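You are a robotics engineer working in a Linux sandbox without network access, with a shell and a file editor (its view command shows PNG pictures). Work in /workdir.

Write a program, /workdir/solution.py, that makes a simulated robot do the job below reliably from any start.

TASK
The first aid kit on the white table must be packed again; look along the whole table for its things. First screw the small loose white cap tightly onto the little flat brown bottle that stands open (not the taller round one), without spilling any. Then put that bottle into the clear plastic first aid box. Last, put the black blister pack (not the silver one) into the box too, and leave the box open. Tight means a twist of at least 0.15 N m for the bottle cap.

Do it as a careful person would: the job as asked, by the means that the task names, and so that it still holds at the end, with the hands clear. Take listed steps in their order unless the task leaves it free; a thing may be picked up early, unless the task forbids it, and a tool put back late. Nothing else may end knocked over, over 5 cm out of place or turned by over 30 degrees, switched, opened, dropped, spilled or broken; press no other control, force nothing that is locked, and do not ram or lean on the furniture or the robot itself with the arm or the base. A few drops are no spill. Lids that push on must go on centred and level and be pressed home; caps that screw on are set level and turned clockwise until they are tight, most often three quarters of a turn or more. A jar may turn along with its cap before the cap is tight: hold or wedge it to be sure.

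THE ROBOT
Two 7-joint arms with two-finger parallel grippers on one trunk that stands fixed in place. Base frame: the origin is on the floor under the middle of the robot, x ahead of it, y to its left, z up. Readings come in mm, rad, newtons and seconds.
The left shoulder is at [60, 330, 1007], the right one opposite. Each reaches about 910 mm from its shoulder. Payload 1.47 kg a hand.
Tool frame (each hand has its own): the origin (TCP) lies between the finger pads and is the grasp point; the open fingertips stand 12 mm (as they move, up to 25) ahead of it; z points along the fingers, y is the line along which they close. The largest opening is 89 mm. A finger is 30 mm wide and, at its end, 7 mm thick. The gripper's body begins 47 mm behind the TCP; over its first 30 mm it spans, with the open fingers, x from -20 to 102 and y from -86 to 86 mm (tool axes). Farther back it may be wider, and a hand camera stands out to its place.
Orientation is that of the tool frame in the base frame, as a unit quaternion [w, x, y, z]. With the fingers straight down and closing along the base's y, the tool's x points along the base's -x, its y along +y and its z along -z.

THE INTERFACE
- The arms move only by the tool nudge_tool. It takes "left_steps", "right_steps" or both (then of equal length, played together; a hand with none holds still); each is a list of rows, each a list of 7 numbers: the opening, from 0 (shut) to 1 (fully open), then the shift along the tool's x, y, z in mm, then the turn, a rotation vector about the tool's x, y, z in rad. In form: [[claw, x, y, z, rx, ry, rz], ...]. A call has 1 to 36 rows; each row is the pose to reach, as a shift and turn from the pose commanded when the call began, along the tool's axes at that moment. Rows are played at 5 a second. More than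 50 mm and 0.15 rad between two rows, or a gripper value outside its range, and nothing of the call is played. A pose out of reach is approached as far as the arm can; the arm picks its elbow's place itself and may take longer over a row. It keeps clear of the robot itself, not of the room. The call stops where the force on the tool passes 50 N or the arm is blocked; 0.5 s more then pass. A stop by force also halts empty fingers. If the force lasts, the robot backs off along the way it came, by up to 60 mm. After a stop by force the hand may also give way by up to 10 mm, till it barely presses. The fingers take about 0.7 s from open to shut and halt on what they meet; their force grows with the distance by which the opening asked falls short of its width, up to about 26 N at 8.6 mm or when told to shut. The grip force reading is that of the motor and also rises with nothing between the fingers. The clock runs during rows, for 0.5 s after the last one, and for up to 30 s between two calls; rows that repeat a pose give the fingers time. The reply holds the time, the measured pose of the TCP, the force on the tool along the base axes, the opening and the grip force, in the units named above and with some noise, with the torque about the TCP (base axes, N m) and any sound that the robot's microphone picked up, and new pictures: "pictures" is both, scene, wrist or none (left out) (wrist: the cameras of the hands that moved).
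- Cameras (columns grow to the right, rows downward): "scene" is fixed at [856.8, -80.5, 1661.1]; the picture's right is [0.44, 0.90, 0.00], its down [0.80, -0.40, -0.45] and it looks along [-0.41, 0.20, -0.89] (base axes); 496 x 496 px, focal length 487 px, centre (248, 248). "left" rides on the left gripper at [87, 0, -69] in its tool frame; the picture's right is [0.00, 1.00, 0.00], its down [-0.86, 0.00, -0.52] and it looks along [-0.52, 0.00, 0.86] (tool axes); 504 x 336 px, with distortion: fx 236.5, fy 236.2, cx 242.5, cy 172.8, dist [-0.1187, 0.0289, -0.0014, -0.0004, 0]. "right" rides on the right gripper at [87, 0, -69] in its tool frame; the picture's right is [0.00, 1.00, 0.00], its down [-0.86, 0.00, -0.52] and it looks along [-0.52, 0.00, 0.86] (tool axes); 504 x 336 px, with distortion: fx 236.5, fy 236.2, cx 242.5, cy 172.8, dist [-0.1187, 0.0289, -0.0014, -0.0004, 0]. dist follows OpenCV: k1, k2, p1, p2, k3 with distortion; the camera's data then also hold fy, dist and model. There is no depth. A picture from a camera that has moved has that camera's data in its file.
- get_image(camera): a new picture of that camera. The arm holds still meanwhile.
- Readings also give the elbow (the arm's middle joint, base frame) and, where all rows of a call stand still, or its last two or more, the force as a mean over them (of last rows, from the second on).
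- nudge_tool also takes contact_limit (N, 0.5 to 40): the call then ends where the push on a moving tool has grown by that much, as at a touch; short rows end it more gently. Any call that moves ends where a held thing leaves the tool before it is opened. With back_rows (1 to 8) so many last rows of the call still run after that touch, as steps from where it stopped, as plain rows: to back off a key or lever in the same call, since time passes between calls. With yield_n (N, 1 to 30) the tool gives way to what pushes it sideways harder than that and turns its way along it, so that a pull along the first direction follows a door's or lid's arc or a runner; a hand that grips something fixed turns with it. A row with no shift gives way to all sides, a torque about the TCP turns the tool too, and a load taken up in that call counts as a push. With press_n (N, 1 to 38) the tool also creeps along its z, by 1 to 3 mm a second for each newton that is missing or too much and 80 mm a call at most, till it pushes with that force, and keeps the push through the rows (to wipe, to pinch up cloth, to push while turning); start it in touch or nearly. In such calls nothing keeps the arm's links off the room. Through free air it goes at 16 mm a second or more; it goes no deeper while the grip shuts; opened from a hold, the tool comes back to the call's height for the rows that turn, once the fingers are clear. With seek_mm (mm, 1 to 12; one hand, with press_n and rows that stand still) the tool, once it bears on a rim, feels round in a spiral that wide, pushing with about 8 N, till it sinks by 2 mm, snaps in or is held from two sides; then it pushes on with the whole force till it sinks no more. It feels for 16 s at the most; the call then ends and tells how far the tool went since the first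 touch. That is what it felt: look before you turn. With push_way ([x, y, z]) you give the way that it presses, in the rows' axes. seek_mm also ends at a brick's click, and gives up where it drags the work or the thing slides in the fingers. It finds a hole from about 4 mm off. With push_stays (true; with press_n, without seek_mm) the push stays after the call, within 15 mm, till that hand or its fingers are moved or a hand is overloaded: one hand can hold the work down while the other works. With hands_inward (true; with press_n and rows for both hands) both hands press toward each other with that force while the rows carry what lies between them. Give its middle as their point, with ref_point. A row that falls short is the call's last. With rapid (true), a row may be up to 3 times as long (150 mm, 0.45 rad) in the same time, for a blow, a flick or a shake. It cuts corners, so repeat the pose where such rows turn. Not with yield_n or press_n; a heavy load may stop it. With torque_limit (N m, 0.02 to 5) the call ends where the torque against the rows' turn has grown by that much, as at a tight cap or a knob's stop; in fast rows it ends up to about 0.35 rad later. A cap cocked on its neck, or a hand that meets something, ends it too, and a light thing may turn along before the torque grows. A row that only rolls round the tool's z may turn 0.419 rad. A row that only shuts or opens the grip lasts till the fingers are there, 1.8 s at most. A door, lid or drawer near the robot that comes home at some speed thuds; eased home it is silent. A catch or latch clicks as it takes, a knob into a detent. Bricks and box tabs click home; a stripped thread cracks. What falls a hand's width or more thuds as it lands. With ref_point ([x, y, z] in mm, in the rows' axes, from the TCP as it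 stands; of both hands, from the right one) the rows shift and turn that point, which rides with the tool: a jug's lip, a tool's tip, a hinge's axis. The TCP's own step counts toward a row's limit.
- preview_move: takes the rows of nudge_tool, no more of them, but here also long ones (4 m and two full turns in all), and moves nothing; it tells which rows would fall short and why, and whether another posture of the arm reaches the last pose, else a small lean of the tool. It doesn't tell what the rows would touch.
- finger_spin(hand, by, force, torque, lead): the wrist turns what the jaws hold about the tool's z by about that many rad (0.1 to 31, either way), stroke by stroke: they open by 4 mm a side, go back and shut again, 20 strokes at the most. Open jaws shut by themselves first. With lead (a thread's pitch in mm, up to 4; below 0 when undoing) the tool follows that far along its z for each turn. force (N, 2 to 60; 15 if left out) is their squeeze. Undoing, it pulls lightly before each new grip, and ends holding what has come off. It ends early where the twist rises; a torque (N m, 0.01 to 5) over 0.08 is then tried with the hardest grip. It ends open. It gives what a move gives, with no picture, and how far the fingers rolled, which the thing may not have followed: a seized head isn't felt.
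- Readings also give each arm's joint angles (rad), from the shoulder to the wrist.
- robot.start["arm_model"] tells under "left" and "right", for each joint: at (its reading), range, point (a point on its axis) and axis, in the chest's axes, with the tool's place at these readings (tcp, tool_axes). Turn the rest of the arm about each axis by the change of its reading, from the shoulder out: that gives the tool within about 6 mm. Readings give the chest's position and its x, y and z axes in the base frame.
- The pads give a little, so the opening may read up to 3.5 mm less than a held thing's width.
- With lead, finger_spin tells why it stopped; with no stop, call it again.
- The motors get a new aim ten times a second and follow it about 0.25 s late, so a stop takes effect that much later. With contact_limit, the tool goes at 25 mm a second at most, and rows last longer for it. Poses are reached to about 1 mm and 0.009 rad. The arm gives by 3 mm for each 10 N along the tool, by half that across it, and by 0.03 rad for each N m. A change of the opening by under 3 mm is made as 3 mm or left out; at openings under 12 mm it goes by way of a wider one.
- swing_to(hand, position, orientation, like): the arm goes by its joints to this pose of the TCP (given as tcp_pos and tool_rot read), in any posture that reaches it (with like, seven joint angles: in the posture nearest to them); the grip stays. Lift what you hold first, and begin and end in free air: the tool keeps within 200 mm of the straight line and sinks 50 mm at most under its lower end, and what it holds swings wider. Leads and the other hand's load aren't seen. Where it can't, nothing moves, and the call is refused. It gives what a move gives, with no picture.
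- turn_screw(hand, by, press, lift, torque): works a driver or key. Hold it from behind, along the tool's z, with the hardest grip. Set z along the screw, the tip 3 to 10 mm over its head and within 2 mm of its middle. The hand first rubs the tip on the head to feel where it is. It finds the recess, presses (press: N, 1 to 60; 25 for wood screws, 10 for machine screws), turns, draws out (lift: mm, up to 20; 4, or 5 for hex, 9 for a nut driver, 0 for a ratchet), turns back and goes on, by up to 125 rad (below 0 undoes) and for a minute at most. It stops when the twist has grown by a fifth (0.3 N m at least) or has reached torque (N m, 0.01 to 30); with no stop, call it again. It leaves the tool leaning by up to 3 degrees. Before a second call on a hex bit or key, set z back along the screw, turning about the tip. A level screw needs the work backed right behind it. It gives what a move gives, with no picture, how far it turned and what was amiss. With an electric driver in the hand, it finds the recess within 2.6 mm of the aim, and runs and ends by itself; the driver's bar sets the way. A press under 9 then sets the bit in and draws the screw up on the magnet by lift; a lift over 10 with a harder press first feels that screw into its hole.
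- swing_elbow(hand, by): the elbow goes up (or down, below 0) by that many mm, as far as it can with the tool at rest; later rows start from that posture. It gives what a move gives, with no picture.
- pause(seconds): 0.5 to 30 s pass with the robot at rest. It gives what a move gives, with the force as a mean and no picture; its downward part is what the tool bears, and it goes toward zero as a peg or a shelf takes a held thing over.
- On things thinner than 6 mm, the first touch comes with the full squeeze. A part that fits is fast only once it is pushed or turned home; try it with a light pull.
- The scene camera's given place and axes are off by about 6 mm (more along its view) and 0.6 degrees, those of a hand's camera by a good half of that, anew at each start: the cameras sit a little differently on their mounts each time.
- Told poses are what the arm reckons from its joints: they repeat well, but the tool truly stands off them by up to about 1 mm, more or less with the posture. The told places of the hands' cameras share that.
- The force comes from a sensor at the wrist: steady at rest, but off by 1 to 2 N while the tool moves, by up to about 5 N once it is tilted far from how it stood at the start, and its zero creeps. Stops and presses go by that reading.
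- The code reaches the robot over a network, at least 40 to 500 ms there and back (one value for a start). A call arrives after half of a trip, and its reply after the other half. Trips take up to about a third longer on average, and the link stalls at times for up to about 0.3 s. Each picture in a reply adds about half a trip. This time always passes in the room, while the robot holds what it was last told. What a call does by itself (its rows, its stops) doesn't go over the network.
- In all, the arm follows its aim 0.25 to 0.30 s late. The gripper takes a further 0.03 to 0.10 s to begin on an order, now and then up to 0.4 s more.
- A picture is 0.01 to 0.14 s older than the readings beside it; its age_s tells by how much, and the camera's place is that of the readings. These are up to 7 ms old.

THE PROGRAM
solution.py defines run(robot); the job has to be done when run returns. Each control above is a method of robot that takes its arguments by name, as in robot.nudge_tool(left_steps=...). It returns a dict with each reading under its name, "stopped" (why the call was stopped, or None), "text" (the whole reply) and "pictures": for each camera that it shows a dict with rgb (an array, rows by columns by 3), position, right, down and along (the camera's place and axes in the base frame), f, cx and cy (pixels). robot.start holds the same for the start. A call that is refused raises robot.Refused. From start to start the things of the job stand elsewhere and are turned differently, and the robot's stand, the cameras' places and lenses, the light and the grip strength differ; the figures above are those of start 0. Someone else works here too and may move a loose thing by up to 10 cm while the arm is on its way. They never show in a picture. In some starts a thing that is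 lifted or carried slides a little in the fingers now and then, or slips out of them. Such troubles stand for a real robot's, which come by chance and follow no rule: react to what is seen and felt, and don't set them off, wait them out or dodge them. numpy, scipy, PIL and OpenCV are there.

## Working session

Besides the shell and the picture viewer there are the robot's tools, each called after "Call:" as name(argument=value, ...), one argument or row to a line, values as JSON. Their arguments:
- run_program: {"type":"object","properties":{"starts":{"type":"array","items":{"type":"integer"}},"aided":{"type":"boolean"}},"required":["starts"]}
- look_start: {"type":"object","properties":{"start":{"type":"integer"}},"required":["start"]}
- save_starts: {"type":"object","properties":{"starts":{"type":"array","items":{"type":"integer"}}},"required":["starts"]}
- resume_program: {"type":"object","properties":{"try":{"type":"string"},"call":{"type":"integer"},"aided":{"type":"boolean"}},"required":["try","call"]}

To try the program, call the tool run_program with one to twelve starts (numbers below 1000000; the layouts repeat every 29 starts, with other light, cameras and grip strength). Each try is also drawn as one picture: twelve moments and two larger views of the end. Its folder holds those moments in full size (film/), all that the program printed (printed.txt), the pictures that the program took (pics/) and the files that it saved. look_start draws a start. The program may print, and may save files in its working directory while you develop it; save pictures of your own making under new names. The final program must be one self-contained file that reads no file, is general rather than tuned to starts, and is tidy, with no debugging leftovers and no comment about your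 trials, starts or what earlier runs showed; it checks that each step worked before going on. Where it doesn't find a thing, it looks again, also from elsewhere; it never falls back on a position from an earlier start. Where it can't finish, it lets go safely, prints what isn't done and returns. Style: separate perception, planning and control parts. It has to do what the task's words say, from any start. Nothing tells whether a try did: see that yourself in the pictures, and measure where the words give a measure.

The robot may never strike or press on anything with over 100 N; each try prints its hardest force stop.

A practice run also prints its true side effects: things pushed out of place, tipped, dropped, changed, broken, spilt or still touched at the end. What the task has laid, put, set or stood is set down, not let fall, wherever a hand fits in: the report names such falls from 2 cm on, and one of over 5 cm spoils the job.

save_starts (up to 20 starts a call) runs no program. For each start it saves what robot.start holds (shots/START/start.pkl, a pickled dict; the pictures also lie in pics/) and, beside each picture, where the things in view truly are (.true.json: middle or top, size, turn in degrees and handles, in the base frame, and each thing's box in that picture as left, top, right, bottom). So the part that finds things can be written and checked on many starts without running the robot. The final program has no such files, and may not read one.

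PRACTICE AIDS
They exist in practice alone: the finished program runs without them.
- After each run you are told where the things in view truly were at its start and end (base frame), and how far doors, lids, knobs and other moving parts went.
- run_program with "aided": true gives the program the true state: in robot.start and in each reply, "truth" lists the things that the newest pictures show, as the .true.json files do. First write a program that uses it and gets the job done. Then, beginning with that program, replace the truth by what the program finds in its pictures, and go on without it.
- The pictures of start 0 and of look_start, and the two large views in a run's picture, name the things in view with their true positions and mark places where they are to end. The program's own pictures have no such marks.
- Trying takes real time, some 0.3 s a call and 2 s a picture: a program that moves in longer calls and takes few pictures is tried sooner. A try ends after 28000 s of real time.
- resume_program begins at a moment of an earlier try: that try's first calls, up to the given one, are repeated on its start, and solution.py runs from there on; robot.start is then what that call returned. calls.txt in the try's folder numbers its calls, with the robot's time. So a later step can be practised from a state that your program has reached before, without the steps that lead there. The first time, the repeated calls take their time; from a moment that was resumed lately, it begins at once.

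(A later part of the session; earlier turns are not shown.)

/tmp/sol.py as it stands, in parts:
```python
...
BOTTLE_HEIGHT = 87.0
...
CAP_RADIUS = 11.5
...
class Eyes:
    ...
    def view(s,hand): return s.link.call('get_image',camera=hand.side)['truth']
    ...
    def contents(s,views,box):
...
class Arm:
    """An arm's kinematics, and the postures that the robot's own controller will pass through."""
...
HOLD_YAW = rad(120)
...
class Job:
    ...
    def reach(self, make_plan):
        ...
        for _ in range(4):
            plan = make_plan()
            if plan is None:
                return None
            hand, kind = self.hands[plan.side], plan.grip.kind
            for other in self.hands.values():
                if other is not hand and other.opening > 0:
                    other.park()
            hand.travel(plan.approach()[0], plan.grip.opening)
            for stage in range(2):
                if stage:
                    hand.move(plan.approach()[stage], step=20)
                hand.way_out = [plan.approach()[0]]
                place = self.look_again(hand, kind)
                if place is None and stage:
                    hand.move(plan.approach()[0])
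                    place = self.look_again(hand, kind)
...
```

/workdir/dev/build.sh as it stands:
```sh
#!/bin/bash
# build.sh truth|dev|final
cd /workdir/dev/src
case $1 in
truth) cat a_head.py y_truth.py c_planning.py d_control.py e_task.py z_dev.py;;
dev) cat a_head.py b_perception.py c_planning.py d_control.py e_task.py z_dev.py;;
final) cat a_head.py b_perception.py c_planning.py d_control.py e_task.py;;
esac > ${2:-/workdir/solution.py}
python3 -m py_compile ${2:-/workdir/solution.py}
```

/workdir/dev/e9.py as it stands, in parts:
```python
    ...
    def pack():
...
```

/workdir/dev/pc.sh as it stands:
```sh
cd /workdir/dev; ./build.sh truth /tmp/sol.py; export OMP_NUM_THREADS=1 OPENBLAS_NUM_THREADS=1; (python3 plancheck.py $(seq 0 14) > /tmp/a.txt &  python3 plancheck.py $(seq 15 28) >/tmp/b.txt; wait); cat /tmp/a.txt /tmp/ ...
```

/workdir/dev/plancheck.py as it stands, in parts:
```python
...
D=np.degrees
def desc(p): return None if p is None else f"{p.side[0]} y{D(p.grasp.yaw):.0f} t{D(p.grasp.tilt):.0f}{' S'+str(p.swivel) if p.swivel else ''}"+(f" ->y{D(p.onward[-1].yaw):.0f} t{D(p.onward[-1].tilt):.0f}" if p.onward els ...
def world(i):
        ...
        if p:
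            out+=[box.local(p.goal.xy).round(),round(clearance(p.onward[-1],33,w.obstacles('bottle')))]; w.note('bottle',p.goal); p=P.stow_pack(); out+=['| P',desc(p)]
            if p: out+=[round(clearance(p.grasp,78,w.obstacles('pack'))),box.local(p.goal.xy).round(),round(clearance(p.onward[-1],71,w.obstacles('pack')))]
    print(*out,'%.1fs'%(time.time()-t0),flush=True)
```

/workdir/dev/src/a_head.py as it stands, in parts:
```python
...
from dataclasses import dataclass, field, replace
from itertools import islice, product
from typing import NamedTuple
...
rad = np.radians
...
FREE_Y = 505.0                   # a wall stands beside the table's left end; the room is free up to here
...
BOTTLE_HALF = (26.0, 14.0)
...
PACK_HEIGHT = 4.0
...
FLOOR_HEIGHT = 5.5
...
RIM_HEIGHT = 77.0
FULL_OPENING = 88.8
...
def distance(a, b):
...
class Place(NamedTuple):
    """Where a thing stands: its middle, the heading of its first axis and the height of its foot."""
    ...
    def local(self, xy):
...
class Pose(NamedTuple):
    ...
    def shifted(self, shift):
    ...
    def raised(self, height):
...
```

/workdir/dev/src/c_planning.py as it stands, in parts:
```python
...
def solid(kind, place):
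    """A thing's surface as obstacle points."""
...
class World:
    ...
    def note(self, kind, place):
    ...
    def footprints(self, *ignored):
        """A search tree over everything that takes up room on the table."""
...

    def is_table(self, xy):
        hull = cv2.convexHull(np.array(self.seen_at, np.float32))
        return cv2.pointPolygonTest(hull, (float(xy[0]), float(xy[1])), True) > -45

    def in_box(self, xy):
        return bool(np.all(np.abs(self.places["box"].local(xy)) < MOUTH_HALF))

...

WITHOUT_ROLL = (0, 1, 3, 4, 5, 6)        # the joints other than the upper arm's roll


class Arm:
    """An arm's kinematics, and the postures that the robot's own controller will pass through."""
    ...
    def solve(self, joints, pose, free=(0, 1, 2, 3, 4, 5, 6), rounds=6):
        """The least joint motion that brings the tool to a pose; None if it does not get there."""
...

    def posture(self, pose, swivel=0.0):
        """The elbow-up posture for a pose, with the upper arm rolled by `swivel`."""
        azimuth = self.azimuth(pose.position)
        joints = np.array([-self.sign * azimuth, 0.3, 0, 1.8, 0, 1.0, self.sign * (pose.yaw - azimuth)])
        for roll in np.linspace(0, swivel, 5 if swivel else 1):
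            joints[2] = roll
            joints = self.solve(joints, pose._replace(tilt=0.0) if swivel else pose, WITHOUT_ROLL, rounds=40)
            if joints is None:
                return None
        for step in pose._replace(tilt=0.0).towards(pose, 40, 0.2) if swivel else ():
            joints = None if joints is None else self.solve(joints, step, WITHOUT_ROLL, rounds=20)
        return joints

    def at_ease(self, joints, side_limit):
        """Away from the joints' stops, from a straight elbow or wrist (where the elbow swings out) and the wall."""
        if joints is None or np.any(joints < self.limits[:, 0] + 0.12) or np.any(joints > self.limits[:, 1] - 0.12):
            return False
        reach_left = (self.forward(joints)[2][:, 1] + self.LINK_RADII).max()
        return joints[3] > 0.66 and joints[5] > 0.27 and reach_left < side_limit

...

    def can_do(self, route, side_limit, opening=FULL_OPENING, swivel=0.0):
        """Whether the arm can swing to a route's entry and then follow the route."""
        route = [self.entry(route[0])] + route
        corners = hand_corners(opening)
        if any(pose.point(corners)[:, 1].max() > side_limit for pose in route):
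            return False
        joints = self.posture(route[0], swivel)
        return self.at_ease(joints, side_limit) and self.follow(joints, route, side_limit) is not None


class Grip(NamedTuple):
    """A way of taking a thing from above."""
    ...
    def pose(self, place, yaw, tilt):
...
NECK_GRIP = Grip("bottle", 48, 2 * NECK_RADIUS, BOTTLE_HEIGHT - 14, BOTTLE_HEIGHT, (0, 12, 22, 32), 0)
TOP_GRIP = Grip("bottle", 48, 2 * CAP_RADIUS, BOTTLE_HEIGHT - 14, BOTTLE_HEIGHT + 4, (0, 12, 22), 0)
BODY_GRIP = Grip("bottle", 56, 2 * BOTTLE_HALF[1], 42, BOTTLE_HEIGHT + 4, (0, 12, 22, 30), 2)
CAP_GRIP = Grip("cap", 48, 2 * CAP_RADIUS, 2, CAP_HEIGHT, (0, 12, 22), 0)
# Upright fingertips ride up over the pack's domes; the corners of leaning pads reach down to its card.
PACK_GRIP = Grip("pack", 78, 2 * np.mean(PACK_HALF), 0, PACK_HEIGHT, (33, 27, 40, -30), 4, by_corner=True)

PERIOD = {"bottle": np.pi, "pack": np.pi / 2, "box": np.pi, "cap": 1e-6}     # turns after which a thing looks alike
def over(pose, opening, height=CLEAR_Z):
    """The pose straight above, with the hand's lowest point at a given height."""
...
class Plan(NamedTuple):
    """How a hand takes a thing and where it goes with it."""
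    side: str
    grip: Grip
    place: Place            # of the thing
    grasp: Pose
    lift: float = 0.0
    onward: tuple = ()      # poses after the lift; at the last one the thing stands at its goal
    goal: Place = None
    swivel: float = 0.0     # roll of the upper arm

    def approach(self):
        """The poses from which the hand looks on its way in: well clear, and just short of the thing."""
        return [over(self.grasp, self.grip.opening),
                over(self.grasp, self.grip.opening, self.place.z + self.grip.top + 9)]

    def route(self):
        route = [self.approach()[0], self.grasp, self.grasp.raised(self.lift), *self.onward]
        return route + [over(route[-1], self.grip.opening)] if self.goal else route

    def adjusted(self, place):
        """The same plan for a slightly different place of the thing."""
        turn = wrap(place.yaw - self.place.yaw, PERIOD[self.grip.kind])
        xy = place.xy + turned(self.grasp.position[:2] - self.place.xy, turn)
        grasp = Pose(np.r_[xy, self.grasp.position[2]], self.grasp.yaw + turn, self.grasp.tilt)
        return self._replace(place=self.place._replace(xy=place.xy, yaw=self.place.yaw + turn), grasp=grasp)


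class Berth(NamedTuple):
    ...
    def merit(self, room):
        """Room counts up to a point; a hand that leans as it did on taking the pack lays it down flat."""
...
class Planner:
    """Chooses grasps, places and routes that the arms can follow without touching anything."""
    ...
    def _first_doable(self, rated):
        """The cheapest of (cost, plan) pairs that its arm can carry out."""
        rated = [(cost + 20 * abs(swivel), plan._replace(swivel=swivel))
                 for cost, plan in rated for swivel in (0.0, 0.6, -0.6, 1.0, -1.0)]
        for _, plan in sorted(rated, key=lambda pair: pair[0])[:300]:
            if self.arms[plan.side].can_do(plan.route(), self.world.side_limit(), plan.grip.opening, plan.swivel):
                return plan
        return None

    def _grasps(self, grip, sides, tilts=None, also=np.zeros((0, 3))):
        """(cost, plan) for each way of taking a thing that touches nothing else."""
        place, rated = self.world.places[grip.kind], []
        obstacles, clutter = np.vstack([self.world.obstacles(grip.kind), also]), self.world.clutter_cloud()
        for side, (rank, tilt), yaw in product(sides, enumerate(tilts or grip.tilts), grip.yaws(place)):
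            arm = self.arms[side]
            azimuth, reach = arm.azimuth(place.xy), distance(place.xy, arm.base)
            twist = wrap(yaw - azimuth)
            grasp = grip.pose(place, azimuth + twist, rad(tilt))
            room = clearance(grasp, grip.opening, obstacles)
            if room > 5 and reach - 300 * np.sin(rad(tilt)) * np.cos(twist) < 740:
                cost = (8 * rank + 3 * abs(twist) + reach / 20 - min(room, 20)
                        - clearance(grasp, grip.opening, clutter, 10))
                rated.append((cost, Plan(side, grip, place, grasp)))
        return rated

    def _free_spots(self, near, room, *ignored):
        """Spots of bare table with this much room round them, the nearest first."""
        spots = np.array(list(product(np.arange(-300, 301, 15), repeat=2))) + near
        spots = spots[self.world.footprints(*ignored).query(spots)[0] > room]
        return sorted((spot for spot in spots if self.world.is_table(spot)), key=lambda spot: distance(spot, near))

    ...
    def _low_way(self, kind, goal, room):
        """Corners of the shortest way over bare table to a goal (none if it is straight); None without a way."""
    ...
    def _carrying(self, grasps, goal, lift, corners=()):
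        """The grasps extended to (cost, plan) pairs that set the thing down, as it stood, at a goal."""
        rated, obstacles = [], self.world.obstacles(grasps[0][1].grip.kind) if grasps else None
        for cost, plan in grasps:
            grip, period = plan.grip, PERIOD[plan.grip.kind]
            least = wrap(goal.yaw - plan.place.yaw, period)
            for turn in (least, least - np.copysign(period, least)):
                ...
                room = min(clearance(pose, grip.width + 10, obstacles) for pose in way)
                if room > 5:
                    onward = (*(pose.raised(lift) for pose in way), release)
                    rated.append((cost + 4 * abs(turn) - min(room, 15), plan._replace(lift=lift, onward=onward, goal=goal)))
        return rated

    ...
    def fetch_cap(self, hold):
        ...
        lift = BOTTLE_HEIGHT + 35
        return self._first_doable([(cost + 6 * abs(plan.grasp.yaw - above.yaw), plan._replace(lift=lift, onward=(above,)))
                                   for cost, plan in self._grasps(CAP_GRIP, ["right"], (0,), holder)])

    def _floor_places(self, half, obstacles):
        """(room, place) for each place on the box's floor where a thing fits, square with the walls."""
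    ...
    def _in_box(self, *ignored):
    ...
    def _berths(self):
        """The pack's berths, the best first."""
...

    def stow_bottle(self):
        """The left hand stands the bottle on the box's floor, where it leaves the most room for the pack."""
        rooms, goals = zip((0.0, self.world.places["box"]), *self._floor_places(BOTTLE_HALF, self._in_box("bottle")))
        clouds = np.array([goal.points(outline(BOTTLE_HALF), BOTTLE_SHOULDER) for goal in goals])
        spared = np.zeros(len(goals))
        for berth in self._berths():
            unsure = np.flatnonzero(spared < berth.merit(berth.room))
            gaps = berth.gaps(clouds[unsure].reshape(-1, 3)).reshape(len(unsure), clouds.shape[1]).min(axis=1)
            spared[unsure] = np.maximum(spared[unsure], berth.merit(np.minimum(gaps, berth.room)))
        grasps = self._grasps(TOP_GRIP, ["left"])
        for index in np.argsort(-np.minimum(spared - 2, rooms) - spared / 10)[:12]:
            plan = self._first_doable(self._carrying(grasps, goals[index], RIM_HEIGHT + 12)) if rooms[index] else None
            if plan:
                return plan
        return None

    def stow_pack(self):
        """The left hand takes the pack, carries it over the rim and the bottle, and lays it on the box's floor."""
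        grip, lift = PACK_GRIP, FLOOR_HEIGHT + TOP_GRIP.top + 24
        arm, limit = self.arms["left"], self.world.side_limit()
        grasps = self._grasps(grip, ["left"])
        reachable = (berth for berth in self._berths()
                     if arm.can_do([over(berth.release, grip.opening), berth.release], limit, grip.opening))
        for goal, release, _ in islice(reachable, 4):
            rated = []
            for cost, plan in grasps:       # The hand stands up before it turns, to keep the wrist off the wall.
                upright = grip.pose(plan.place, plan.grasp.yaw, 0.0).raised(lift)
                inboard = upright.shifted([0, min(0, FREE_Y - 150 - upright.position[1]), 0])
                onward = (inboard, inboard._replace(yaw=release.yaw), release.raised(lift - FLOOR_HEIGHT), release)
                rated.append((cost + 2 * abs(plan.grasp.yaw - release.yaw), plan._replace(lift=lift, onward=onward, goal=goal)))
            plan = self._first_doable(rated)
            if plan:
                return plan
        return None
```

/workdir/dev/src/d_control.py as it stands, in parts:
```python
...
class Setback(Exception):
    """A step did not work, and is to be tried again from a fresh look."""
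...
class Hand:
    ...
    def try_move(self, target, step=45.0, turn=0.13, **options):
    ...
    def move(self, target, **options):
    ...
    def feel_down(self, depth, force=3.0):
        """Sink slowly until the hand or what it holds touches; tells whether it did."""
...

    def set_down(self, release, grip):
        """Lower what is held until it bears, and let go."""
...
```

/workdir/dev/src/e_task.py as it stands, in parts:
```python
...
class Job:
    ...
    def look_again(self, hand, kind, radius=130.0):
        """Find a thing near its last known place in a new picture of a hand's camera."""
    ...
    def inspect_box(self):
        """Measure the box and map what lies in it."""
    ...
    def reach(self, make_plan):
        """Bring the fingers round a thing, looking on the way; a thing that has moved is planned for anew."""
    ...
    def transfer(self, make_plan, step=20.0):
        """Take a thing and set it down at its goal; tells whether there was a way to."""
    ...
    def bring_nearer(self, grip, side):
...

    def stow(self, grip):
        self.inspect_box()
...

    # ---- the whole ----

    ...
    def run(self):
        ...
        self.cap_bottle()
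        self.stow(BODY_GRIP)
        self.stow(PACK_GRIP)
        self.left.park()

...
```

```bash
cd /workdir/dev; python3 - <<'E'
p='src/c_planning.py'; s=open(p).read()
a=s.index('    def posture(self'); b=s.index('    def at_ease')
s=s[:a]+'''    def posture(self, pose):
        """The plain elbow-up posture for a pose."""
        azimuth = self.azimuth(pose.position)
        seed = [-self.sign * azimuth, 0.3, 0, 1.8, 0, 1.0, self.sign * (pose.yaw - azimuth)]
        return self.solve(seed, pose, free=(0, 1, 3, 4, 5, 6), rounds=40)

'''+s[b:]
s=s.replace("WITHOUT_ROLL = (0, 1, 3, 4, 5, 6)        # the joints other than the upper arm's roll\n\n\n","")
s=s.replace(", opening=FULL_OPENING, swivel=0.0):",", opening=FULL_OPENING):").replace("self.posture(route[0], swivel)","self.posture(route[0])")
s=s.replace("    swivel: float = 0.0     # roll of the upper arm\n","")
s=s.replace('''        rated = [(cost + 20 * abs(swivel), plan._replace(swivel=swivel))
                 for cost, plan in rated for swivel in (0.0, 0.6, -0.6, 1.0, -1.0)]
''','').replace(", plan.grip.opening, plan.swivel)",", plan.grip.opening)")
s=s.replace('''PACK_HEIGHT, (33, 27, 40, -30), 4, by_corner=True)
''','''PACK_HEIGHT, (33, 27, 40), 4, by_corner=True)
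DRAG_GRIP = Grip("pack", 24, 24, PACK_HEIGHT, PACK_HEIGHT, (0, 12, 22), 0)      # the fingertips press on it
''')
s=s.replace('''    def _grasps(self, grip, sides, tilts=None, also=np.zeros((0, 3))):
        """(cost, plan) for each way of taking a thing that touches nothing else."""
        place, rated = self.world.places[grip.kind], []
''','''    def _grasps(self, grip, sides, place=None, least_room=5, also=np.zeros((0, 3))):
        """(cost, plan) for each way of taking a thing that touches nothing else."""
        place, rated = place or self.world.places[grip.kind], []
''').replace("enumerate(tilts or grip.tilts)","enumerate(grip.tilts)").replace("if room > 5 and reach","if room > least_room and reach")
s=s.replace('''self._grasps(CAP_GRIP, ["right"], (0,), holder)])''','''self._grasps(CAP_GRIP._replace(tilts=(0,)), ["right"], also=holder)])''')
s=s.replace('''    def _free_spots(self, near, room, *ignored):''','''    def _free_spots(self, near, room, kind, step=15):''').replace("np.arange(-300, 301, 15)","np.arange(-300, 301, step)").replace("self.world.footprints(*ignored).query(spots)","self.world.footprints(kind).query(spots)")
a=s.index('    def stow_bottle')
s=s[:a]+'''    def stow_bottle(self):
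        """The left hand stands the bottle by a wall of the box, where it leaves the most room for the pack."""
        snug = [(room, goal) for room, goal in self._floor_places(BOTTLE_HALF, self._in_box("bottle"))
                if room < 8 and goal.yaw > -1]
        if not snug:
            return None
        rooms, goals = zip(*snug)
        clouds = np.array([solid("bottle", goal) for goal in goals])
        clouds = clouds[:, clouds[0, :, 2] > goals[0].z + 50]
        spared = np.zeros(len(goals))
        for berth in self._berths()[:300]:
            unsure = np.flatnonzero((spared < berth.merit(berth.room))
                                    & (np.linalg.norm(clouds[:, 0, :2] - berth.goal.xy, axis=1) > 45))
            gaps = berth.gaps(clouds[unsure].reshape(-1, 3)).reshape(len(unsure), clouds.shape[1]).min(axis=1)
            spared[unsure] = np.maximum(spared[unsure], berth.merit(np.minimum(gaps, berth.room)))
        grasps = self._grasps(TOP_GRIP, ["left"])
        plans = (self._first_doable(self._carrying(grasps, goals[index], RIM_HEIGHT + 12))
                 for index in np.argsort(-np.minimum(spared - 1, rooms) - spared / 10)[:12])
        return next(filter(None, plans), None)

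    def stow_pack(self):
        """The left hand takes the pack, carries it over the rim and the bottle, and lays it on the box's floor."""
        grip, lift = PACK_GRIP, FLOOR_HEIGHT + TOP_GRIP.top + 24
        grasps, best_by_tilt = self._grasps(grip, ["left"]), {}
        for berth in self._berths() if grasps else ():
            best_by_tilt.setdefault(berth.release.tilt, berth)
        for goal, release, _ in best_by_tilt.values():
            rated = []
            for cost, plan in grasps:       # The hand stands up before it turns, to keep the wrist off the wall.
                upright = grip.pose(plan.place, plan.grasp.yaw, 0.0).raised(lift)
                inboard = upright.shifted([0, min(0, FREE_Y - 150 - upright.position[1]), 0])
                onward = (inboard, inboard._replace(yaw=release.yaw), release.raised(lift - FLOOR_HEIGHT), release)
                rated.append((cost + 2 * abs(plan.grasp.yaw - release.yaw), plan._replace(lift=lift, onward=onward, goal=goal)))
            plan = self._first_doable(rated)
            if plan:
                return plan
        return None

    def drag_pack(self):
        """Slide the pack under the fingertips to the nearest place where the left hand can pinch it with ease."""
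        start, presses = self.world.places["pack"], self._grasps(DRAG_GRIP, self.arms)
        for spot, turn in product(self._free_spots(start.xy, 55, "pack", step=25)[1:120], rad([0, 25, -25])):
            goal = Place(spot, start.yaw + turn)
            if self._first_doable(self._grasps(PACK_GRIP._replace(tilts=(33,)), ["left"], goal, least_room=18)):
                corners = self._low_way("pack", spot, 52)
                plan = None if corners is None else self._first_doable(self._carrying(presses, goal, 0.0, corners))
                if plan:
                    return plan
        return None

'''
open(p,'w').write(s)
p='src/a_head.py'; s=open(p).read(); s=s.replace('import islice, product','import product'); open(p,'w').write(s)
p='plancheck.py'; s=open(p).read(); s=s.replace("{' S'+str(p.swivel) if p.swivel else ''}",'').replace("p=P.stow_pack(); out","""p=P.stow_pack()
            if not p:
                q=P.drag_pack(); out+=['| DRAG',desc(q)]
                if q: out+=[box.local(q.place.xy).round(),box.local(q.goal.xy).round()]; w.note('pack',q.goal); p=P.stow_pack()
            out"""); open(p,'w').write(s)
E
./pc.sh
```

```text
0 [736. 211.] W [570.  -5.] | r y32 t0 ->y75 t0 | y-15 t0  | B l y30 t12 ->y1 t12 [ 47. -74.] 12 | DRAG l y-7 t0 ->y-32 t0 [-142.  113.] [-167.  114.] | P l y58 t33 ->y1 t22 27 [11. 10.] 2 4.4s
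1 [686. 261.] W [525.  40.] | l y-32 t0 ->y30 t0 | y-15 t0  | B l y30 t0 ->y1 t0 [ 47. -74.] 12 | P l y43 t40 ->y1 t12 25 [14.  7.] 3 3.7s
2 [736. 211.] W [555. -20.] | l y-13 t0 ->y0 t0 | y-15 t0  | B l y30 t12 ->y1 t12 [ 47. -74.] 12 | P l y56 t27 ->y1 t22 7 [11. 10.] 2 3.5s
3 [736. 211.] W [555. -20.] | r y29 t0 ->y90 t0 | y-15 t0  | B l y30 t12 ->y1 t12 [ 47. -74.] 12 | P l y82 t27 ->y1 t22 18 [11. 10.] 2 3.5s
4 [636. 211.] W [585. -35.] | r y30 t12 ->y45 t12 | y-45 t0  | B l y30 t0 ->y1 t0 [ 47. -74.] 12 | P l y88 t33 ->y1 t12 19 [14.  7.] 3 3.4s
5 [686. 211.] W [540.  -5.] | l y-11 t0 ->y-45 t0 | y-30 t0  | B l y30 t12 ->y1 t12 [ 47. -74.] 12 | P l y30 t33 ->y1 t12 30 [14.  7.] 3 3.6s
6 [736. 211.] W [570.  -5.] | r y22 t0 ->y90 t0 | y-15 t0  | B l y30 t12 ->y1 t12 [ 47. -74.] 12 | DRAG l y-6 t0 ->y-6 t0 [-144.   32.] [-169.   32.] | P l y69 t33 ->y1 t22 18 [11. 10.] 2 4.0s
7 [686. 211.] W [555.  -5.] | r y8 t0 ->y75 t0 | y-45 t0  | B l y30 t12 ->y1 t12 [ 47. -74.] 12 | P l y-36 t33 ->y1 t12 30 [14.  7.] 3 3.6s
8 [786. 211.] W [600. -20.] | l y-23 t0 ->y45 t0 | y-15 t0  | B l y15 t22 ->y-14 t22 [ 47. -74.] 15 | P l y118 t27 ->y1 t22 9 [11. 10.] 2 3.6s
9 [536. 211.] W [495. -35.] | r y17 t0 ->y-30 t0 | y-45 t0  | B l y30 t0 ->y1 t0 [ 47. -74.] 12 | P l y61 t27 ->y1 t12 30 [14.  7.] 3 3.5s
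10 [786. 261.] W [570.  -5.] | l y-27 t0 ->y30 t0 | y-15 t0  | B l y15 t22 ->y-14 t22 [ 47. -74.] 15 | P l y113 t27 ->y1 t22 9 [11. 10.] 2 3.6s
11 [736. 211.] W [555. -20.] | l y-18 t0 ->y30 t0 | y-15 t0  | B l y30 t12 ->y1 t12 [ 47. -74.] 12 | P l y117 t27 ->y1 t22 8 [11. 10.] 2 3.6s
12 [636. 211.] W [585. -35.] | l y2 t0 ->y30 t0 | y-45 t0  | B l y30 t0 ->y1 t0 [ 47. -74.] 12 | P l y61 t33 ->y1 t12 30 [14.  7.] 3 3.6s
13 [736. 211.] W [570.  -5.] | r y31 t0 ->y120 t0 | y-15 t0  | B l y30 t12 ->y1 t12 [ 47. -74.] 12 | P l y-64 t33 ->y1 t22 24 [11. 10.] 2 3.4s
14 [786. 211.] W [615.  -5.] | r y9 t0 ->y60 t0 | y-15 t0  | B l y15 t22 ->y-14 t22 [ 47. -74.] 15 | P l y62 t33 ->y1 t22 30 [11. 10.] 2 3.6s
15 [736. 211.] W [570.  -5.] | l y-7 t0 ->y-15 t0 | y-15 t0  | B l y30 t12 ->y1 t12 [ 47. -74.] 12 | P l y67 t33 ->y1 t22 30 [11. 10.] 2 4.0s
16 [786. 211.] W [615.  -5.] | l y1 t12 ->y-0 t12 | y-15 t0  | B l y15 t22 ->y-14 t22 [ 47. -74.] 15 | DRAG l y-4 t0 ->y-4 t0 [-161.   94.] [-186.   94.] | P l y86 t33 ->y1 t22 24 [11. 10.] 2 4.5s
17 [786. 211.] W [600.  10.] | l y-11 t0 ->y75 t0 | y-15 t0  | B l y15 t22 ->y-14 t22 [ 47. -74.] 15 | P l y-43 t33 ->y1 t22 30 [11. 10.] 2 3.6s
18 [686. 211.] W [555.  -5.] | l y-22 t0 ->y60 t0 | y-45 t0  | B l y30 t12 ->y1 t12 [ 47. -74.] 12 | P l y119 t33 ->y1 t12 28 [14.  7.] 3 3.6s
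19 [736. 211.] W [570.  -5.] | r y9 t0 ->y-15 t0 | y-15 t0  | B l y30 t12 ->y1 t12 [ 47. -74.] 12 | P l y-81 t27 ->y1 t22 16 [11. 10.] 2 3.6s
20 [736. 261.] W [570.  40.] | l y-11 t0 ->y-0 t0 | y-15 t0  | B l y30 t12 ->y1 t12 [ 47. -74.] 12 | DRAG l y-22 t0 ->y3 t0 [-108.  192.] [-159.  143.] | P l y48 t33 ->y1 t22 25 [11. 10.] 2 4.2s
21 [736. 211.] W [570.  -5.] | r y30 t22 ->y90 t22 | y-15 t0  | B l y30 t12 ->y1 t12 [ 47. -74.] 12 | P l y-42 t33 ->y1 t22 21 [11. 10.] 2 3.4s
22 [686. 211.] W [555.  -5.] | l y-26 t0 ->y-105 t0 | y-45 t0  | B l y30 t12 ->y1 t12 [ 47. -74.] 12 | P l y124 t33 ->y1 t12 13 [14.  7.] 3 3.6s
23 [736. 211.] W [585.  -5.] | r y20 t0 ->y30 t0 | y-30 t0  | B l y30 t12 ->y1 t12 [ 47. -74.] 12 | DRAG None | P None 4.1s
24 [736. 261.] W [570.  40.] | l y-36 t0 ->y-120 t0 | y-15 t0  | B l y30 t12 ->y1 t12 [ 47. -74.] 12 | P l y88 t33 ->y1 t22 10 [11. 10.] 2 3.5s
25 [736. 211.] W [555. -20.] | l y-16 t0 ->y-75 t0 | y-15 t0  | B l y30 t12 ->y1 t12 [ 47. -74.] 12 | DRAG l y-26 t0 ->y-1 t0 [-113.  187.] [-163.  163.] | P l y59 t33 ->y1 t22 22 [11. 10.] 2 4.5s
26 [686. 211.] W [555.  -5.] | l y-11 t0 ->y-75 t0 | y-45 t0  | B l y30 t12 ->y1 t12 [ 47. -74.] 12 | P l y52 t33 ->y1 t12 30 [14.  7.] 3 3.6s
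27 [736. 211.] W [555. -20.] | l y-21 t0 ->y-60 t0 | y-15 t0  | B l y30 t12 ->y1 t12 [ 47. -74.] 12 | DRAG l y-2 t0 ->y23 t0 [-152.   92.] [-177.   92.] | P l y-67 t33 ->y1 t22 30 [11. 10.] 2 4.2s
28 [686. 211.] W [555.  -5.] | r y10 t0 ->y-75 t0 | y-45 t0  | B l y30 t12 ->y1 t12 [ 47. -74.] 12 | DRAG None | P None 3.9s
```

```bash
cd /workdir/dev; python3 - <<'E'
p='src/c_planning.py'; s=open(p).read()
a=s.index('    def is_table'); b=s.index('    def in_box')
s=s[:a]+'''    def beyond(self, xy):
        """How far a spot lies outside the part of the table that is known to be there, from the things on it."""
        return float(np.max(np.r_[0, np.min(self.seen_at, axis=0) - xy, xy - np.max(self.seen_at, axis=0)]))

'''+s[b:]
s=s.replace('''        return sorted((spot for spot in spots if self.world.is_table(spot)), key=lambda spot: distance(spot, near))''',
'''        return sorted((spot for spot in spots if self.world.beyond(spot) < 45),
                      key=lambda spot: distance(spot, near) + self.world.beyond(spot))''')
s=s.replace('TOP_GRIP = Grip("bottle", 48, 2 * CAP_RADIUS, BOTTLE_HEIGHT - 14,','TOP_GRIP = Grip("bottle", 48, 2 * CAP_RADIUS, BOTTLE_HEIGHT - 11,')
s=s.replace("                if room > 5:\n                    onward","                if room > 4:\n                    onward")
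s=s.replace("step=25)[1:120]","step=25)[1:]")
open(p,'w').write(s)
E
./pc.sh | cut -d'|' -f1,2,4-
```

```text
0 [736. 211.] W [585.  -5.] | r y32 t0 ->y75 t0 | B l y15 t12 ->y-14 t12 [ 47. -74.] 13 | DRAG l y-7 t0 ->y-32 t0 [-142.  113.] [-142.  138.] | P l y-32 t33 ->y1 t22 30 [11. 10.] 2 4.3s
1 [686. 261.] W [555.  55.] | l y-32 t0 ->y30 t0 | B l y30 t0 ->y1 t0 [ 47. -74.] 13 | P l y43 t40 ->y1 t12 25 [14.  7.] 3 3.6s
2 [736. 211.] W [555. -20.] | l y-13 t0 ->y0 t0 | B l y15 t12 ->y-14 t12 [ 47. -74.] 13 | P l y56 t27 ->y1 t22 7 [11. 10.] 2 3.4s
3 [736. 211.] W [555. -20.] | r y29 t0 ->y90 t0 | B l y15 t12 ->y-14 t12 [ 47. -74.] 13 | P l y82 t27 ->y1 t22 18 [11. 10.] 2 3.4s
4 [636. 211.] W [585. -35.] | r y30 t12 ->y45 t12 | B l y30 t0 ->y1 t0 [ 47. -74.] 13 | P l y88 t33 ->y1 t12 19 [14.  7.] 3 3.4s
5 [686. 211.] W [540.  -5.] | l y-11 t0 ->y-45 t0 | B l y15 t12 ->y-14 t12 [ 47. -74.] 13 | P l y30 t33 ->y1 t12 30 [14.  7.] 3 3.6s
6 [736. 211.] W [585.  -5.] | r y22 t0 ->y90 t0 | B l y15 t12 ->y-14 t12 [ 47. -74.] 13 | DRAG l y-6 t0 ->y-6 t0 [-144.   32.] [-169.   32.] | P l y69 t33 ->y1 t22 18 [11. 10.] 2 4.2s
7 [686. 211.] W [555.  -5.] | r y8 t0 ->y75 t0 | B l y15 t12 ->y-14 t12 [ 47. -74.] 13 | P l y-36 t33 ->y1 t12 30 [14.  7.] 3 3.8s
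8 [786. 211.] W [570. -20.] | l y-23 t0 ->y45 t0 | B l y0 t22 ->y-29 t22 [ 47. -74.] 16 | P l y118 t27 ->y1 t22 9 [11. 10.] 2 3.7s
9 [536. 211.] W [495. -35.] | r y17 t0 ->y-30 t0 | B l y30 t0 ->y1 t0 [ 47. -74.] 13 | P l y61 t27 ->y1 t12 30 [14.  7.] 3 3.5s
10 [786. 261.] W [570.  -5.] | l y-27 t0 ->y30 t0 | B l y0 t22 ->y-29 t22 [ 47. -74.] 16 | P l y113 t27 ->y1 t22 9 [11. 10.] 2 3.6s
11 [736. 211.] W [555. -20.] | l y-18 t0 ->y30 t0 | B l y15 t12 ->y-14 t12 [ 47. -74.] 13 | P l y117 t27 ->y1 t22 8 [11. 10.] 2 3.4s
12 [636. 211.] W [585. -35.] | l y2 t0 ->y30 t0 | B l y30 t0 ->y1 t0 [ 47. -74.] 13 | P l y61 t33 ->y1 t12 30 [14.  7.] 3 3.5s
13 [736. 211.] W [570.  -5.] | r y31 t0 ->y120 t0 | B l y15 t12 ->y-14 t12 [ 47. -74.] 13 | P l y-64 t33 ->y1 t22 24 [11. 10.] 2 3.5s
14 [786. 211.] W [570. -20.] | r y9 t0 ->y60 t0 | B l y0 t22 ->y-29 t22 [ 47. -74.] 16 | P l y62 t33 ->y1 t22 30 [11. 10.] 2 3.6s
15 [736. 211.] W [570.  -5.] | l y-7 t0 ->y-15 t0 | B l y15 t12 ->y-14 t12 [ 47. -74.] 13 | P l y67 t33 ->y1 t22 30 [11. 10.] 2 3.6s
16 [786. 211.] W [585. -20.] | l y1 t12 ->y-0 t12 | B l y0 t22 ->y-29 t22 [ 47. -74.] 16 | DRAG l y-4 t0 ->y-4 t0 [-161.   94.] [-186.   94.] | P l y86 t33 ->y1 t22 24 [11. 10.] 2 4.4s
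17 [786. 211.] W [585. -20.] | l y-11 t0 ->y75 t0 | B l y0 t22 ->y-29 t22 [ 47. -74.] 16 | P l y-43 t33 ->y1 t22 30 [11. 10.] 2 3.5s
18 [686. 211.] W [555.  -5.] | l y-22 t0 ->y60 t0 | B l y15 t12 ->y-14 t12 [ 47. -74.] 13 | P l y119 t33 ->y1 t12 28 [14.  7.] 3 3.5s
19 [736. 211.] W [585.  -5.] | r y9 t0 ->y-15 t0 | B l y15 t12 ->y-14 t12 [ 47. -74.] 13 | P l y-81 t27 ->y1 t22 16 [11. 10.] 2 3.6s
20 [736. 261.] W [600.  55.] | l y-11 t0 ->y-0 t0 | B l y15 t12 ->y-14 t12 [ 47. -74.] 13 | DRAG l y-22 t0 ->y-47 t0 [-108.  192.] [-158.  193.] | P l y88 t33 ->y1 t22 21 [11. 10.] 2 4.2s
21 [736. 211.] W [585.  -5.] | r y30 t22 ->y90 t22 | B l y15 t12 ->y-14 t12 [ 47. -74.] 13 | P l y-42 t33 ->y1 t22 21 [11. 10.] 2 3.4s
22 [686. 211.] W [555.  -5.] | l y-26 t0 ->y-105 t0 | B l y15 t12 ->y-14 t12 [ 47. -74.] 13 | P l y124 t33 ->y1 t12 13 [14.  7.] 3 3.6s
23 [736. 211.] W [600.  -5.] | r y20 t0 ->y30 t0 | B l y15 t12 ->y-14 t12 [ 47. -74.] 13 | DRAG l y-71 t0 ->y-71 t0 [ 28. 187.] [-146.  215.] | P l y64 t33 ->y1 t22 19 [11. 10.] 2 4.4s
24 [736. 261.] W [570.  40.] | l y-36 t0 ->y-120 t0 | B l y15 t12 ->y-14 t12 [ 47. -74.] 13 | P l y88 t33 ->y1 t22 10 [11. 10.] 2 3.4s
25 [736. 211.] W [570.  -5.] | l y-16 t0 ->y-75 t0 | B l y15 t12 ->y-14 t12 [ 47. -74.] 13 | DRAG l y-26 t0 ->y-1 t0 [-113.  187.] [-163.  188.] | P l y59 t33 ->y1 t22 22 [11. 10.] 2 4.1s
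26 [686. 211.] W [555.  -5.] | l y-11 t0 ->y-75 t0 | B l y15 t12 ->y-14 t12 [ 47. -74.] 13 | P l y52 t33 ->y1 t12 30 [14.  7.] 3 3.4s
27 [736. 211.] W [570.  -5.] | l y-21 t0 ->y-60 t0 | B l y15 t12 ->y-14 t12 [ 47. -74.] 13 | DRAG l y-2 t0 ->y23 t0 [-152.   92.] [-177.   92.] | P l y-67 t33 ->y1 t22 30 [11. 10.] 2 4.0s
28 [686. 211.] W [555.  -5.] | r y10 t0 ->y-75 t0 | B l y15 t12 ->y-14 t12 [ 47. -74.] 13 | DRAG l y-51 t0 ->y-26 t0 [-80. 181.] [-130.  157.] | P l y-26 t33 ->y1 t12 30 [14.  7.] 3 4.3s
```

```bash
cd /workdir/dev; export OMP_NUM_THREADS=1; cat > t.py <<'E'
from plancheck import *
i=0; S=cam.start(i); arms={s:Arm(S,s) for s in('left','right')}; w,e=world(i); self=P=Planner(arms,w); box=w.places['box']; w.contents=e.contents(None,box); del w.places['cap']; w.note('bottle',P and Place(np.array([585.,-5]),HOLD_YAW))
snug = [(room, goal) for room, goal in self._floor_places(BOTTLE_HALF, self._in_box("bottle")) if room < 8 and goal.yaw > -1]
rooms, goals = zip(*snug)
clouds = np.array([solid("bottle", goal) for goal in goals])
clouds = clouds[:, clouds[0, :, 2] > goals[0].z + 50]
spared = np.zeros(len(goals)); who={}
for berth in self._berths()[:300]:
    gaps = berth.gaps(clouds.reshape(-1, 3)).reshape(len(goals), clouds.shape[1]).min(axis=1)
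    m=berth.merit(np.minimum(gaps, berth.room))
    for j in np.flatnonzero(m>spared): who[j]=(box.local(berth.goal.xy).round(),round(D(berth.release.tilt)),round(berth.room,1),round(gaps[j],1))
    spared=np.maximum(spared,m)
for j in np.argsort(-np.minimum(spared - 1, rooms) - spared / 10)[:12]: print(box.local(goals[j].xy).round(),round(D(goals[j].yaw)),round(rooms[j],1),round(spared[j],1),who[j])
E
python3 t.py
```

```text
[ 47. -74.] 91 8.0 9.6 (array([11., -8.]), 22, np.float64(7.0), np.float64(8.0))
[ 44. -77.] 91 6.0 9.6 (array([11., -5.]), 22, np.float64(7.0), np.float64(7.0))
[ 47. -77.] 91 6.0 9.6 (array([11., -8.]), 22, np.float64(7.0), np.float64(9.8))
[ 35. -89.] 1 6.0 6.8 (array([17.,  1.]), 28, np.float64(4.7), np.float64(4.0))
[ 41. -77.] 91 6.0 6.7 (array([11.,  4.]), 22, np.float64(4.3), np.float64(5.3))
[ 32. -89.] 1 6.0 6.4 (array([17.,  4.]), 28, np.float64(3.8), np.float64(3.6))
[ 38. -89.] 1 5.0 7.6 (array([17.,  1.]), 28, np.float64(4.7), np.float64(4.9))
[ 38. -77.] 91 6.0 6.1 (array([17.,  4.]), 28, np.float64(3.8), np.float64(3.3))
[ 38. -86.] 1 5.0 6.7 (array([11.,  4.]), 22, np.float64(4.3), np.float64(4.6))
[ 35. -77.] 91 6.0 5.8 (array([17.,  4.]), 28, np.float64(3.8), np.float64(3.1))
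[-16. -71.] 91 4.5 6.5 (array([32., -8.]), 12, np.float64(5.0), np.float64(5.1))
[ 29. -89.] 1 6.0 5.6 (array([17.,  4.]), 28, np.float64(3.8), np.float64(2.8))
```

```bash
cd /workdir/dev; python3 - <<'E'
p='src/c_planning.py'; s=open(p).read()
s=s.replace("        clouds = clouds[:, clouds[0, :, 2] > goals[0].z + 50]\n","")
s=s.replace("""            unsure = np.flatnonzero((spared < berth.merit(berth.room))
                                    & (np.linalg.norm(clouds[:, 0, :2] - berth.goal.xy, axis=1) > 45))
""","""            unsure = np.flatnonzero((spared < berth.merit(berth.room))
                                    & (np.linalg.norm(clouds.mean(axis=1)[:, :2] - berth.goal.xy, axis=1) > 60))
""")
open(p,'w').write(s)
E
./pc.sh | cut -d'|' -f1,4- | cut -c1-190
```

```text
0 [736. 211.] W [585.  -5.] | B l y-105 t12 ->y-44 t12 [ 35. -89.] 10 | DRAG l y-7 t0 ->y-32 t0 [-142.  113.] [-142.  138.] | P l y-32 t33 ->y1 t22 30 [11.  4.] 5 5.1s
1 [686. 261.] W [555.  55.] | B l y30 t0 ->y91 t0 [ 35. -89.] 10 | P l y43 t40 ->y1 t12 25 [17.  7.] 3 3.6s
2 [736. 211.] W [555. -20.] | B l y-105 t12 ->y-44 t12 [ 35. -89.] 10 | P l y56 t27 ->y1 t22 7 [11.  4.] 5 3.7s
3 [736. 211.] W [555. -20.] | B l y-105 t12 ->y-44 t12 [ 35. -89.] 10 | P l y82 t27 ->y1 t22 18 [11.  4.] 5 3.9s
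4 [636. 211.] W [585. -35.] | B l y30 t0 ->y91 t0 [ 35. -89.] 10 | P l y88 t33 ->y1 t12 19 [17.  7.] 3 3.6s
5 [686. 211.] W [540.  -5.] | B l y30 t0 ->y91 t0 [ 35. -89.] 10 | P l y30 t33 ->y1 t12 30 [17.  7.] 3 3.8s
6 [736. 211.] W [585.  -5.] | B l y-105 t12 ->y-44 t12 [ 35. -89.] 10 | DRAG l y-6 t0 ->y-6 t0 [-144.   32.] [-169.   32.] | P l y69 t33 ->y1 t22 18 [11.  4.] 5 4.6s
7 [686. 211.] W [555.  -5.] | B l y30 t0 ->y91 t0 [ 35. -89.] 10 | P l y-36 t33 ->y1 t12 30 [17.  7.] 3 3.9s
8 [786. 211.] W [570. -20.] | B l y-90 t22 ->y-29 t22 [ 35. -89.] 10 | P l y118 t27 ->y1 t22 9 [11.  4.] 5 4.2s
9 [536. 211.] W [495. -35.] | B l y30 t0 ->y91 t0 [ 35. -89.] 10 | P l y61 t27 ->y1 t12 30 [17.  7.] 3 3.7s
10 [786. 261.] W [570.  -5.] | B l y-105 t22 ->y-44 t22 [ 35. -89.] 13 | P l y113 t27 ->y1 t22 9 [11.  4.] 5 4.0s
11 [736. 211.] W [555. -20.] | B l y-105 t12 ->y-44 t12 [ 35. -89.] 10 | P l y117 t27 ->y1 t22 8 [11.  4.] 5 3.8s
12 [636. 211.] W [585. -35.] | B l y30 t0 ->y91 t0 [ 35. -89.] 10 | P l y61 t33 ->y1 t12 30 [17.  7.] 3 3.9s
13 [736. 211.] W [570.  -5.] | B l y-105 t12 ->y-44 t12 [ 35. -89.] 10 | P l y-64 t33 ->y1 t22 24 [11.  4.] 5 3.8s
14 [786. 211.] W [570. -20.] | B l y-90 t22 ->y-29 t22 [ 35. -89.] 10 | P l y62 t33 ->y1 t22 30 [11.  4.] 5 4.2s
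15 [736. 211.] W [570.  -5.] | B l y-105 t12 ->y-44 t12 [ 35. -89.] 10 | P l y67 t33 ->y1 t22 30 [11.  4.] 5 4.2s
16 [786. 211.] W [585. -20.] | B l y-90 t22 ->y-29 t22 [ 35. -89.] 10 | DRAG l y-4 t0 ->y-4 t0 [-161.   94.] [-186.   94.] | P l y86 t33 ->y1 t22 24 [11.  4.] 5 4.9s
17 [786. 211.] W [585. -20.] | B l y-105 t22 ->y-44 t22 [ 35. -89.] 13 | P l y-43 t33 ->y1 t22 30 [11.  4.] 5 4.0s
18 [686. 211.] W [555.  -5.] | B l y30 t0 ->y91 t0 [ 35. -89.] 10 | P l y119 t33 ->y1 t12 28 [17.  7.] 3 3.7s
19 [736. 211.] W [585.  -5.] | B l y-105 t12 ->y-44 t12 [ 35. -89.] 10 | P l y-81 t27 ->y1 t22 16 [11.  4.] 5 3.9s
20 [736. 261.] W [600.  55.] | B l y-120 t12 ->y-59 t12 [ 35. -89.] 11 | DRAG l y-22 t0 ->y-47 t0 [-108.  192.] [-158.  193.] | P l y88 t33 ->y1 t22 21 [11.  4.] 5 4.7s
21 [736. 211.] W [585.  -5.] | B l y-105 t12 ->y-44 t12 [ 35. -89.] 10 | P l y-42 t33 ->y1 t22 21 [11.  4.] 5 3.8s
22 [686. 211.] W [555.  -5.] | B l y30 t0 ->y91 t0 [ 35. -89.] 10 | P l y124 t33 ->y1 t12 13 [17.  7.] 3 3.8s
23 [736. 211.] W [600.  -5.] | B l y-105 t12 ->y-44 t12 [ 35. -89.] 10 | DRAG l y-71 t0 ->y-71 t0 [ 28. 187.] [-146.  215.] | P l y64 t33 ->y1 t22 19 [11.  4.] 5 4.8s
24 [736. 261.] W [570.  40.] | B l y-120 t12 ->y-59 t12 [ 35. -89.] 11 | P l y88 t33 ->y1 t22 10 [11.  4.] 5 3.8s
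25 [736. 211.] W [570.  -5.] | B l y-105 t12 ->y-44 t12 [ 35. -89.] 10 | DRAG l y-26 t0 ->y-1 t0 [-113.  187.] [-163.  188.] | P l y59 t33 ->y1 t22 22 [11.  4.] 5 4.8s
26 [686. 211.] W [555.  -5.] | B l y30 t0 ->y91 t0 [ 35. -89.] 10 | P l y52 t33 ->y1 t12 30 [17.  7.] 3 3.7s
27 [736. 211.] W [570.  -5.] | B l y-105 t12 ->y-44 t12 [ 35. -89.] 10 | DRAG l y-2 t0 ->y23 t0 [-152.   92.] [-177.   92.] | P l y-67 t33 ->y1 t22 30 [11.  4.] 5 4.7s
28 [686. 211.] W [555.  -5.] | B l y30 t0 ->y91 t0 [ 35. -89.] 10 | DRAG l y-51 t0 ->y-26 t0 [-80. 181.] [-130.  157.] | P l y-26 t33 ->y1 t12 30 [17.  7.] 3 4.6s
```

```bash
cd /workdir/dev; python3 - <<'E'
p='src/e_task.py'; s=open(p).read()
a=s.index('    def stow(self'); b=s.index('    # ---- the whole')
s=s[:a]+'''    def stow_bottle(self):
        self.inspect_box()
        if not self.transfer(self.planner.stow_bottle):
            self.bring_nearer(TOP_GRIP, "left")
            raise Setback("the bottle had to be moved within reach")
        self.eyes.view(self.left)

    def stow_pack(self):
        self.inspect_box()
        for _ in range(4):
            if self.transfer(self.planner.stow_pack):
                self.eyes.view(self.left)
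                return
            plan = self.reach(self.planner.drag_pack)
            if plan is None:
                break
            hand = self.hands[plan.side]
            hand.drag(plan.onward)
            hand.move(over(hand.pose, hand.width), step=20)
            self.world.note("pack", plan.goal)
            self.look_again(hand, "pack")
        raise Setback("there is no way to take the pack")

'''+s[b:]
s=s.replace("""        self.stow(BODY_GRIP)
        self.stow(PACK_GRIP)
""","""        self.stow_bottle()
        self.stow_pack()
""")
open(p,'w').write(s)
p='src/d_control.py'; s=open(p).read()
s=s.replace('''    def set_down(''','''    def drag(self, way):
        """Press lightly on what lies under the fingertips and slide it along a way."""
        if not self.feel_down(16, force=2.5):
            raise Setback("the fingertips found nothing to press on")
        for pose in way:
            pose = pose.raised(self.pose.position[2] - pose.position[2])
            self.try_move(pose, step=6, turn=0.04, press_n=4)

    def set_down(''')
open(p,'w').write(s)
E
./build.sh truth
```

```text
(no output)
```

Call:
run_program(
  starts=[0,4],
  aided=true,
)

```text
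start 0: the program ran to its end; ended at 260 s after 149 calls; force stops 0; side effects: none; picture: runs/021_start0/film.png
truly, at the start (base frame, mm): antiseptic bottle middle [640.0, -48.0, 773.0], turned -103.0 degrees; first aid box middle [736.0, 211.0, 770.0], turned 1.0 degrees; blister pack middle [592.0, 322.0, 732.0], turned -7.0 degrees; bottle cap middle [610.0, -110.0, 737.0], turned 0.0 degrees; gauze bandage middle [694.0, 217.0, 751.0]; contents list middle [585.0, -345.0, 731.0], its own corners [[538.0, -422.0, 730.0], [643.0, -415.0, 730.0], [632.0, -268.0, 730.0], [528.0, -275.0, 731.0]], 100% lying open; surgical tape roll middle [689.0, 130.0, 757.0], turned 90.0 degrees; cotton wool roll middle [737.0, 288.0, 753.0]; first aid lid middle [736.0, 210.0, 736.0], turned -179.0 degrees; blister pack middle [695.0, -310.0, 732.0], turned 14.0 degrees
truly, at the end (base frame, mm): antiseptic bottle middle [772.0, 121.0, 779.0], turned 1.0 degrees; first aid box middle [737.0, 209.0, 770.0], turned 1.0 degrees; blister pack middle [756.0, 215.0, 738.0], turned 91.0 degrees; contents list middle [585.0, -345.0, 731.0], its own corners [[538.0, -422.0, 730.0], [643.0, -415.0, 730.0], [632.0, -268.0, 730.0], [528.0, -275.0, 731.0]], 100% lying open; rubber stamp middle [550.0, -525.0, 769.0], turned 80.0 degrees; hand gel pump bottle middle [560.0, -615.0, 818.0], turned 100.0 degrees; blister pack middle [695.0, -310.0, 732.0], turned 14.0 degrees; gauze bandage middle [696.0, 215.0, 751.0]; inspection card middle [655.0, -485.0, 730.0], its own corners [[602.0, -528.0, 730.0], [712.0, -522.0, 730.0], [708.0, -442.0, 730.0], [598.0, -448.0, 730.0]], 100% lying open; tweezer arm middle [707.0, -391.0, 735.0], turned to -0.0 degrees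 (shut 0.0, open 2.0); cotton wool roll middle [738.0, 286.0, 753.0]; tweezers middle [700.0, -390.0, 732.0], turned 84.0 degrees; surgical tape roll middle [690.0, 128.0, 757.0], turned 90.0 degrees; first aid lid middle [736.0, 210.0, 736.0], turned -179.0 degrees; bottle cap middle [772.0, 121.0, 819.0], turned 78.0 degrees
truly, parts that move: Monday lid turns from 0 (shut) to 125 (open) degrees: -0 at the start, -0 to -0 on the way, -0 at the end; tweezer arm turns from 0 (shut) to 2 (open) degrees: -0 at the start, -0 to -0 on the way, -0 at the end; Tuesday lid turns from 0 (shut) to 125 (open) degrees: -0 at the start, -0 to -0 on the way, -0 at the end; Wednesday lid turns from 0 (shut) to 125 (open) degrees: -0 at the start, -0 to -0 on the way, -0 at the end; Thursday lid turns from 0 (shut) to 125 (open) degrees: -0 at the start, -0 to -0 on the way, -0 at the end; Friday lid turns from 0 (shut) to 125 (open) degrees: -0 at the start, -0 to -0 on the way, -0 at the end; Saturday lid turns from 0 (shut) to 125 (open) degrees: -0 at the start, -0 to -0 on the way, -0 at the end; hand gel pump bottle pump slides from 0 (shut) to 13 (open) mm: -0 at the start, -0 to -0 on the way, -0 at the end
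The cap is tight: 0.28 N m after 355 degrees.

start 4: the program ran to its end; ended at 281 s after 142 calls; force stops 0; side effects: none; picture: runs/021_start4/film.png
truly, at the start (base frame, mm): antiseptic bottle middle [746.0, -43.0, 773.0], turned -75.0 degrees; first aid box middle [636.0, 211.0, 770.0], turned 1.0 degrees; blister pack middle [456.0, 392.0, 732.0], turned 88.0 degrees; bottle cap middle [510.0, -110.0, 737.0], turned 0.0 degrees; gauze bandage middle [594.0, 217.0, 751.0]; surgical tape roll middle [589.0, 130.0, 757.0], turned 90.0 degrees; cotton wool roll middle [637.0, 288.0, 753.0]; contents list middle [485.0, -345.0, 731.0], its own corners [[438.0, -422.0, 730.0], [543.0, -415.0, 730.0], [532.0, -268.0, 730.0], [428.0, -275.0, 731.0]], 100% lying open
truly, at the end (base frame, mm): antiseptic bottle middle [673.0, 124.0, 779.0], turned 1.0 degrees; first aid box middle [636.0, 211.0, 770.0], turned 1.0 degrees; blister pack middle [654.0, 219.0, 738.0], turned 1.0 degrees; contents list middle [485.0, -345.0, 731.0], its own corners [[438.0, -422.0, 730.0], [543.0, -415.0, 730.0], [532.0, -268.0, 730.0], [428.0, -275.0, 731.0]], 100% lying open; blister pack middle [595.0, -310.0, 732.0], turned 14.0 degrees; gauze bandage middle [594.0, 217.0, 751.0]; rubber stamp middle [450.0, -525.0, 769.0], turned 80.0 degrees; lid middle [555.0, -590.0, 859.0], turned 80.0 degrees; cotton wool roll middle [637.0, 287.0, 753.0]; tweezer arm middle [607.0, -391.0, 735.0], turned to -0.0 degrees (shut 0.0, open 2.0); tweezers middle [600.0, -390.0, 732.0], turned 84.0 degrees; inspection card middle [555.0, -485.0, 730.0], its own corners [[502.0, -528.0, 730.0], [612.0, -522.0, 730.0], [608.0, -442.0, 730.0], [498.0, -448.0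, 730.0]], 100% lying open; Monday lid middle [672.0, -322.0, 754.0], turned to -0.0 degrees (shut 0.0, open 125.0); surgical tape roll middle [589.0, 130.0, 757.0], turned 90.0 degrees; hand gel pump bottle middle [460.0, -615.0, 818.0], turned 100.0 degrees; first aid lid middle [636.0, 210.0, 736.0], turned -179.0 degrees
truly, parts that move: Monday lid turns from 0 (shut) to 125 (open) degrees: -0 at the start, -0 to -0 on the way, -0 at the end; Tuesday lid turns from 0 (shut) to 125 (open) degrees: -0 at the start, -0 to -0 on the way, -0 at the end; Wednesday lid turns from 0 (shut) to 125 (open) degrees: -0 at the start, -0 to -0 on the way, -0 at the end; tweezer arm turns from 0 (shut) to 2 (open) degrees: -0 at the start, -0 to -0 on the way, -0 at the end; Thursday lid turns from 0 (shut) to 125 (open) degrees: -0 at the start, -0 to -0 on the way, -0 at the end; Friday lid turns from 0 (shut) to 125 (open) degrees: -0 at the start, -0 to -0 on the way, -0 at the end; Saturday lid turns from 0 (shut) to 125 (open) degrees: -0 at the start, -0 to -0 on the way, -0 at the end; Sunday lid turns from 0 (shut) to 125 (open) degrees: -0 at the start, -0 to -0 on the way, -0 at the end
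The cap is tight: 0.24 N m after 353 degrees.
```

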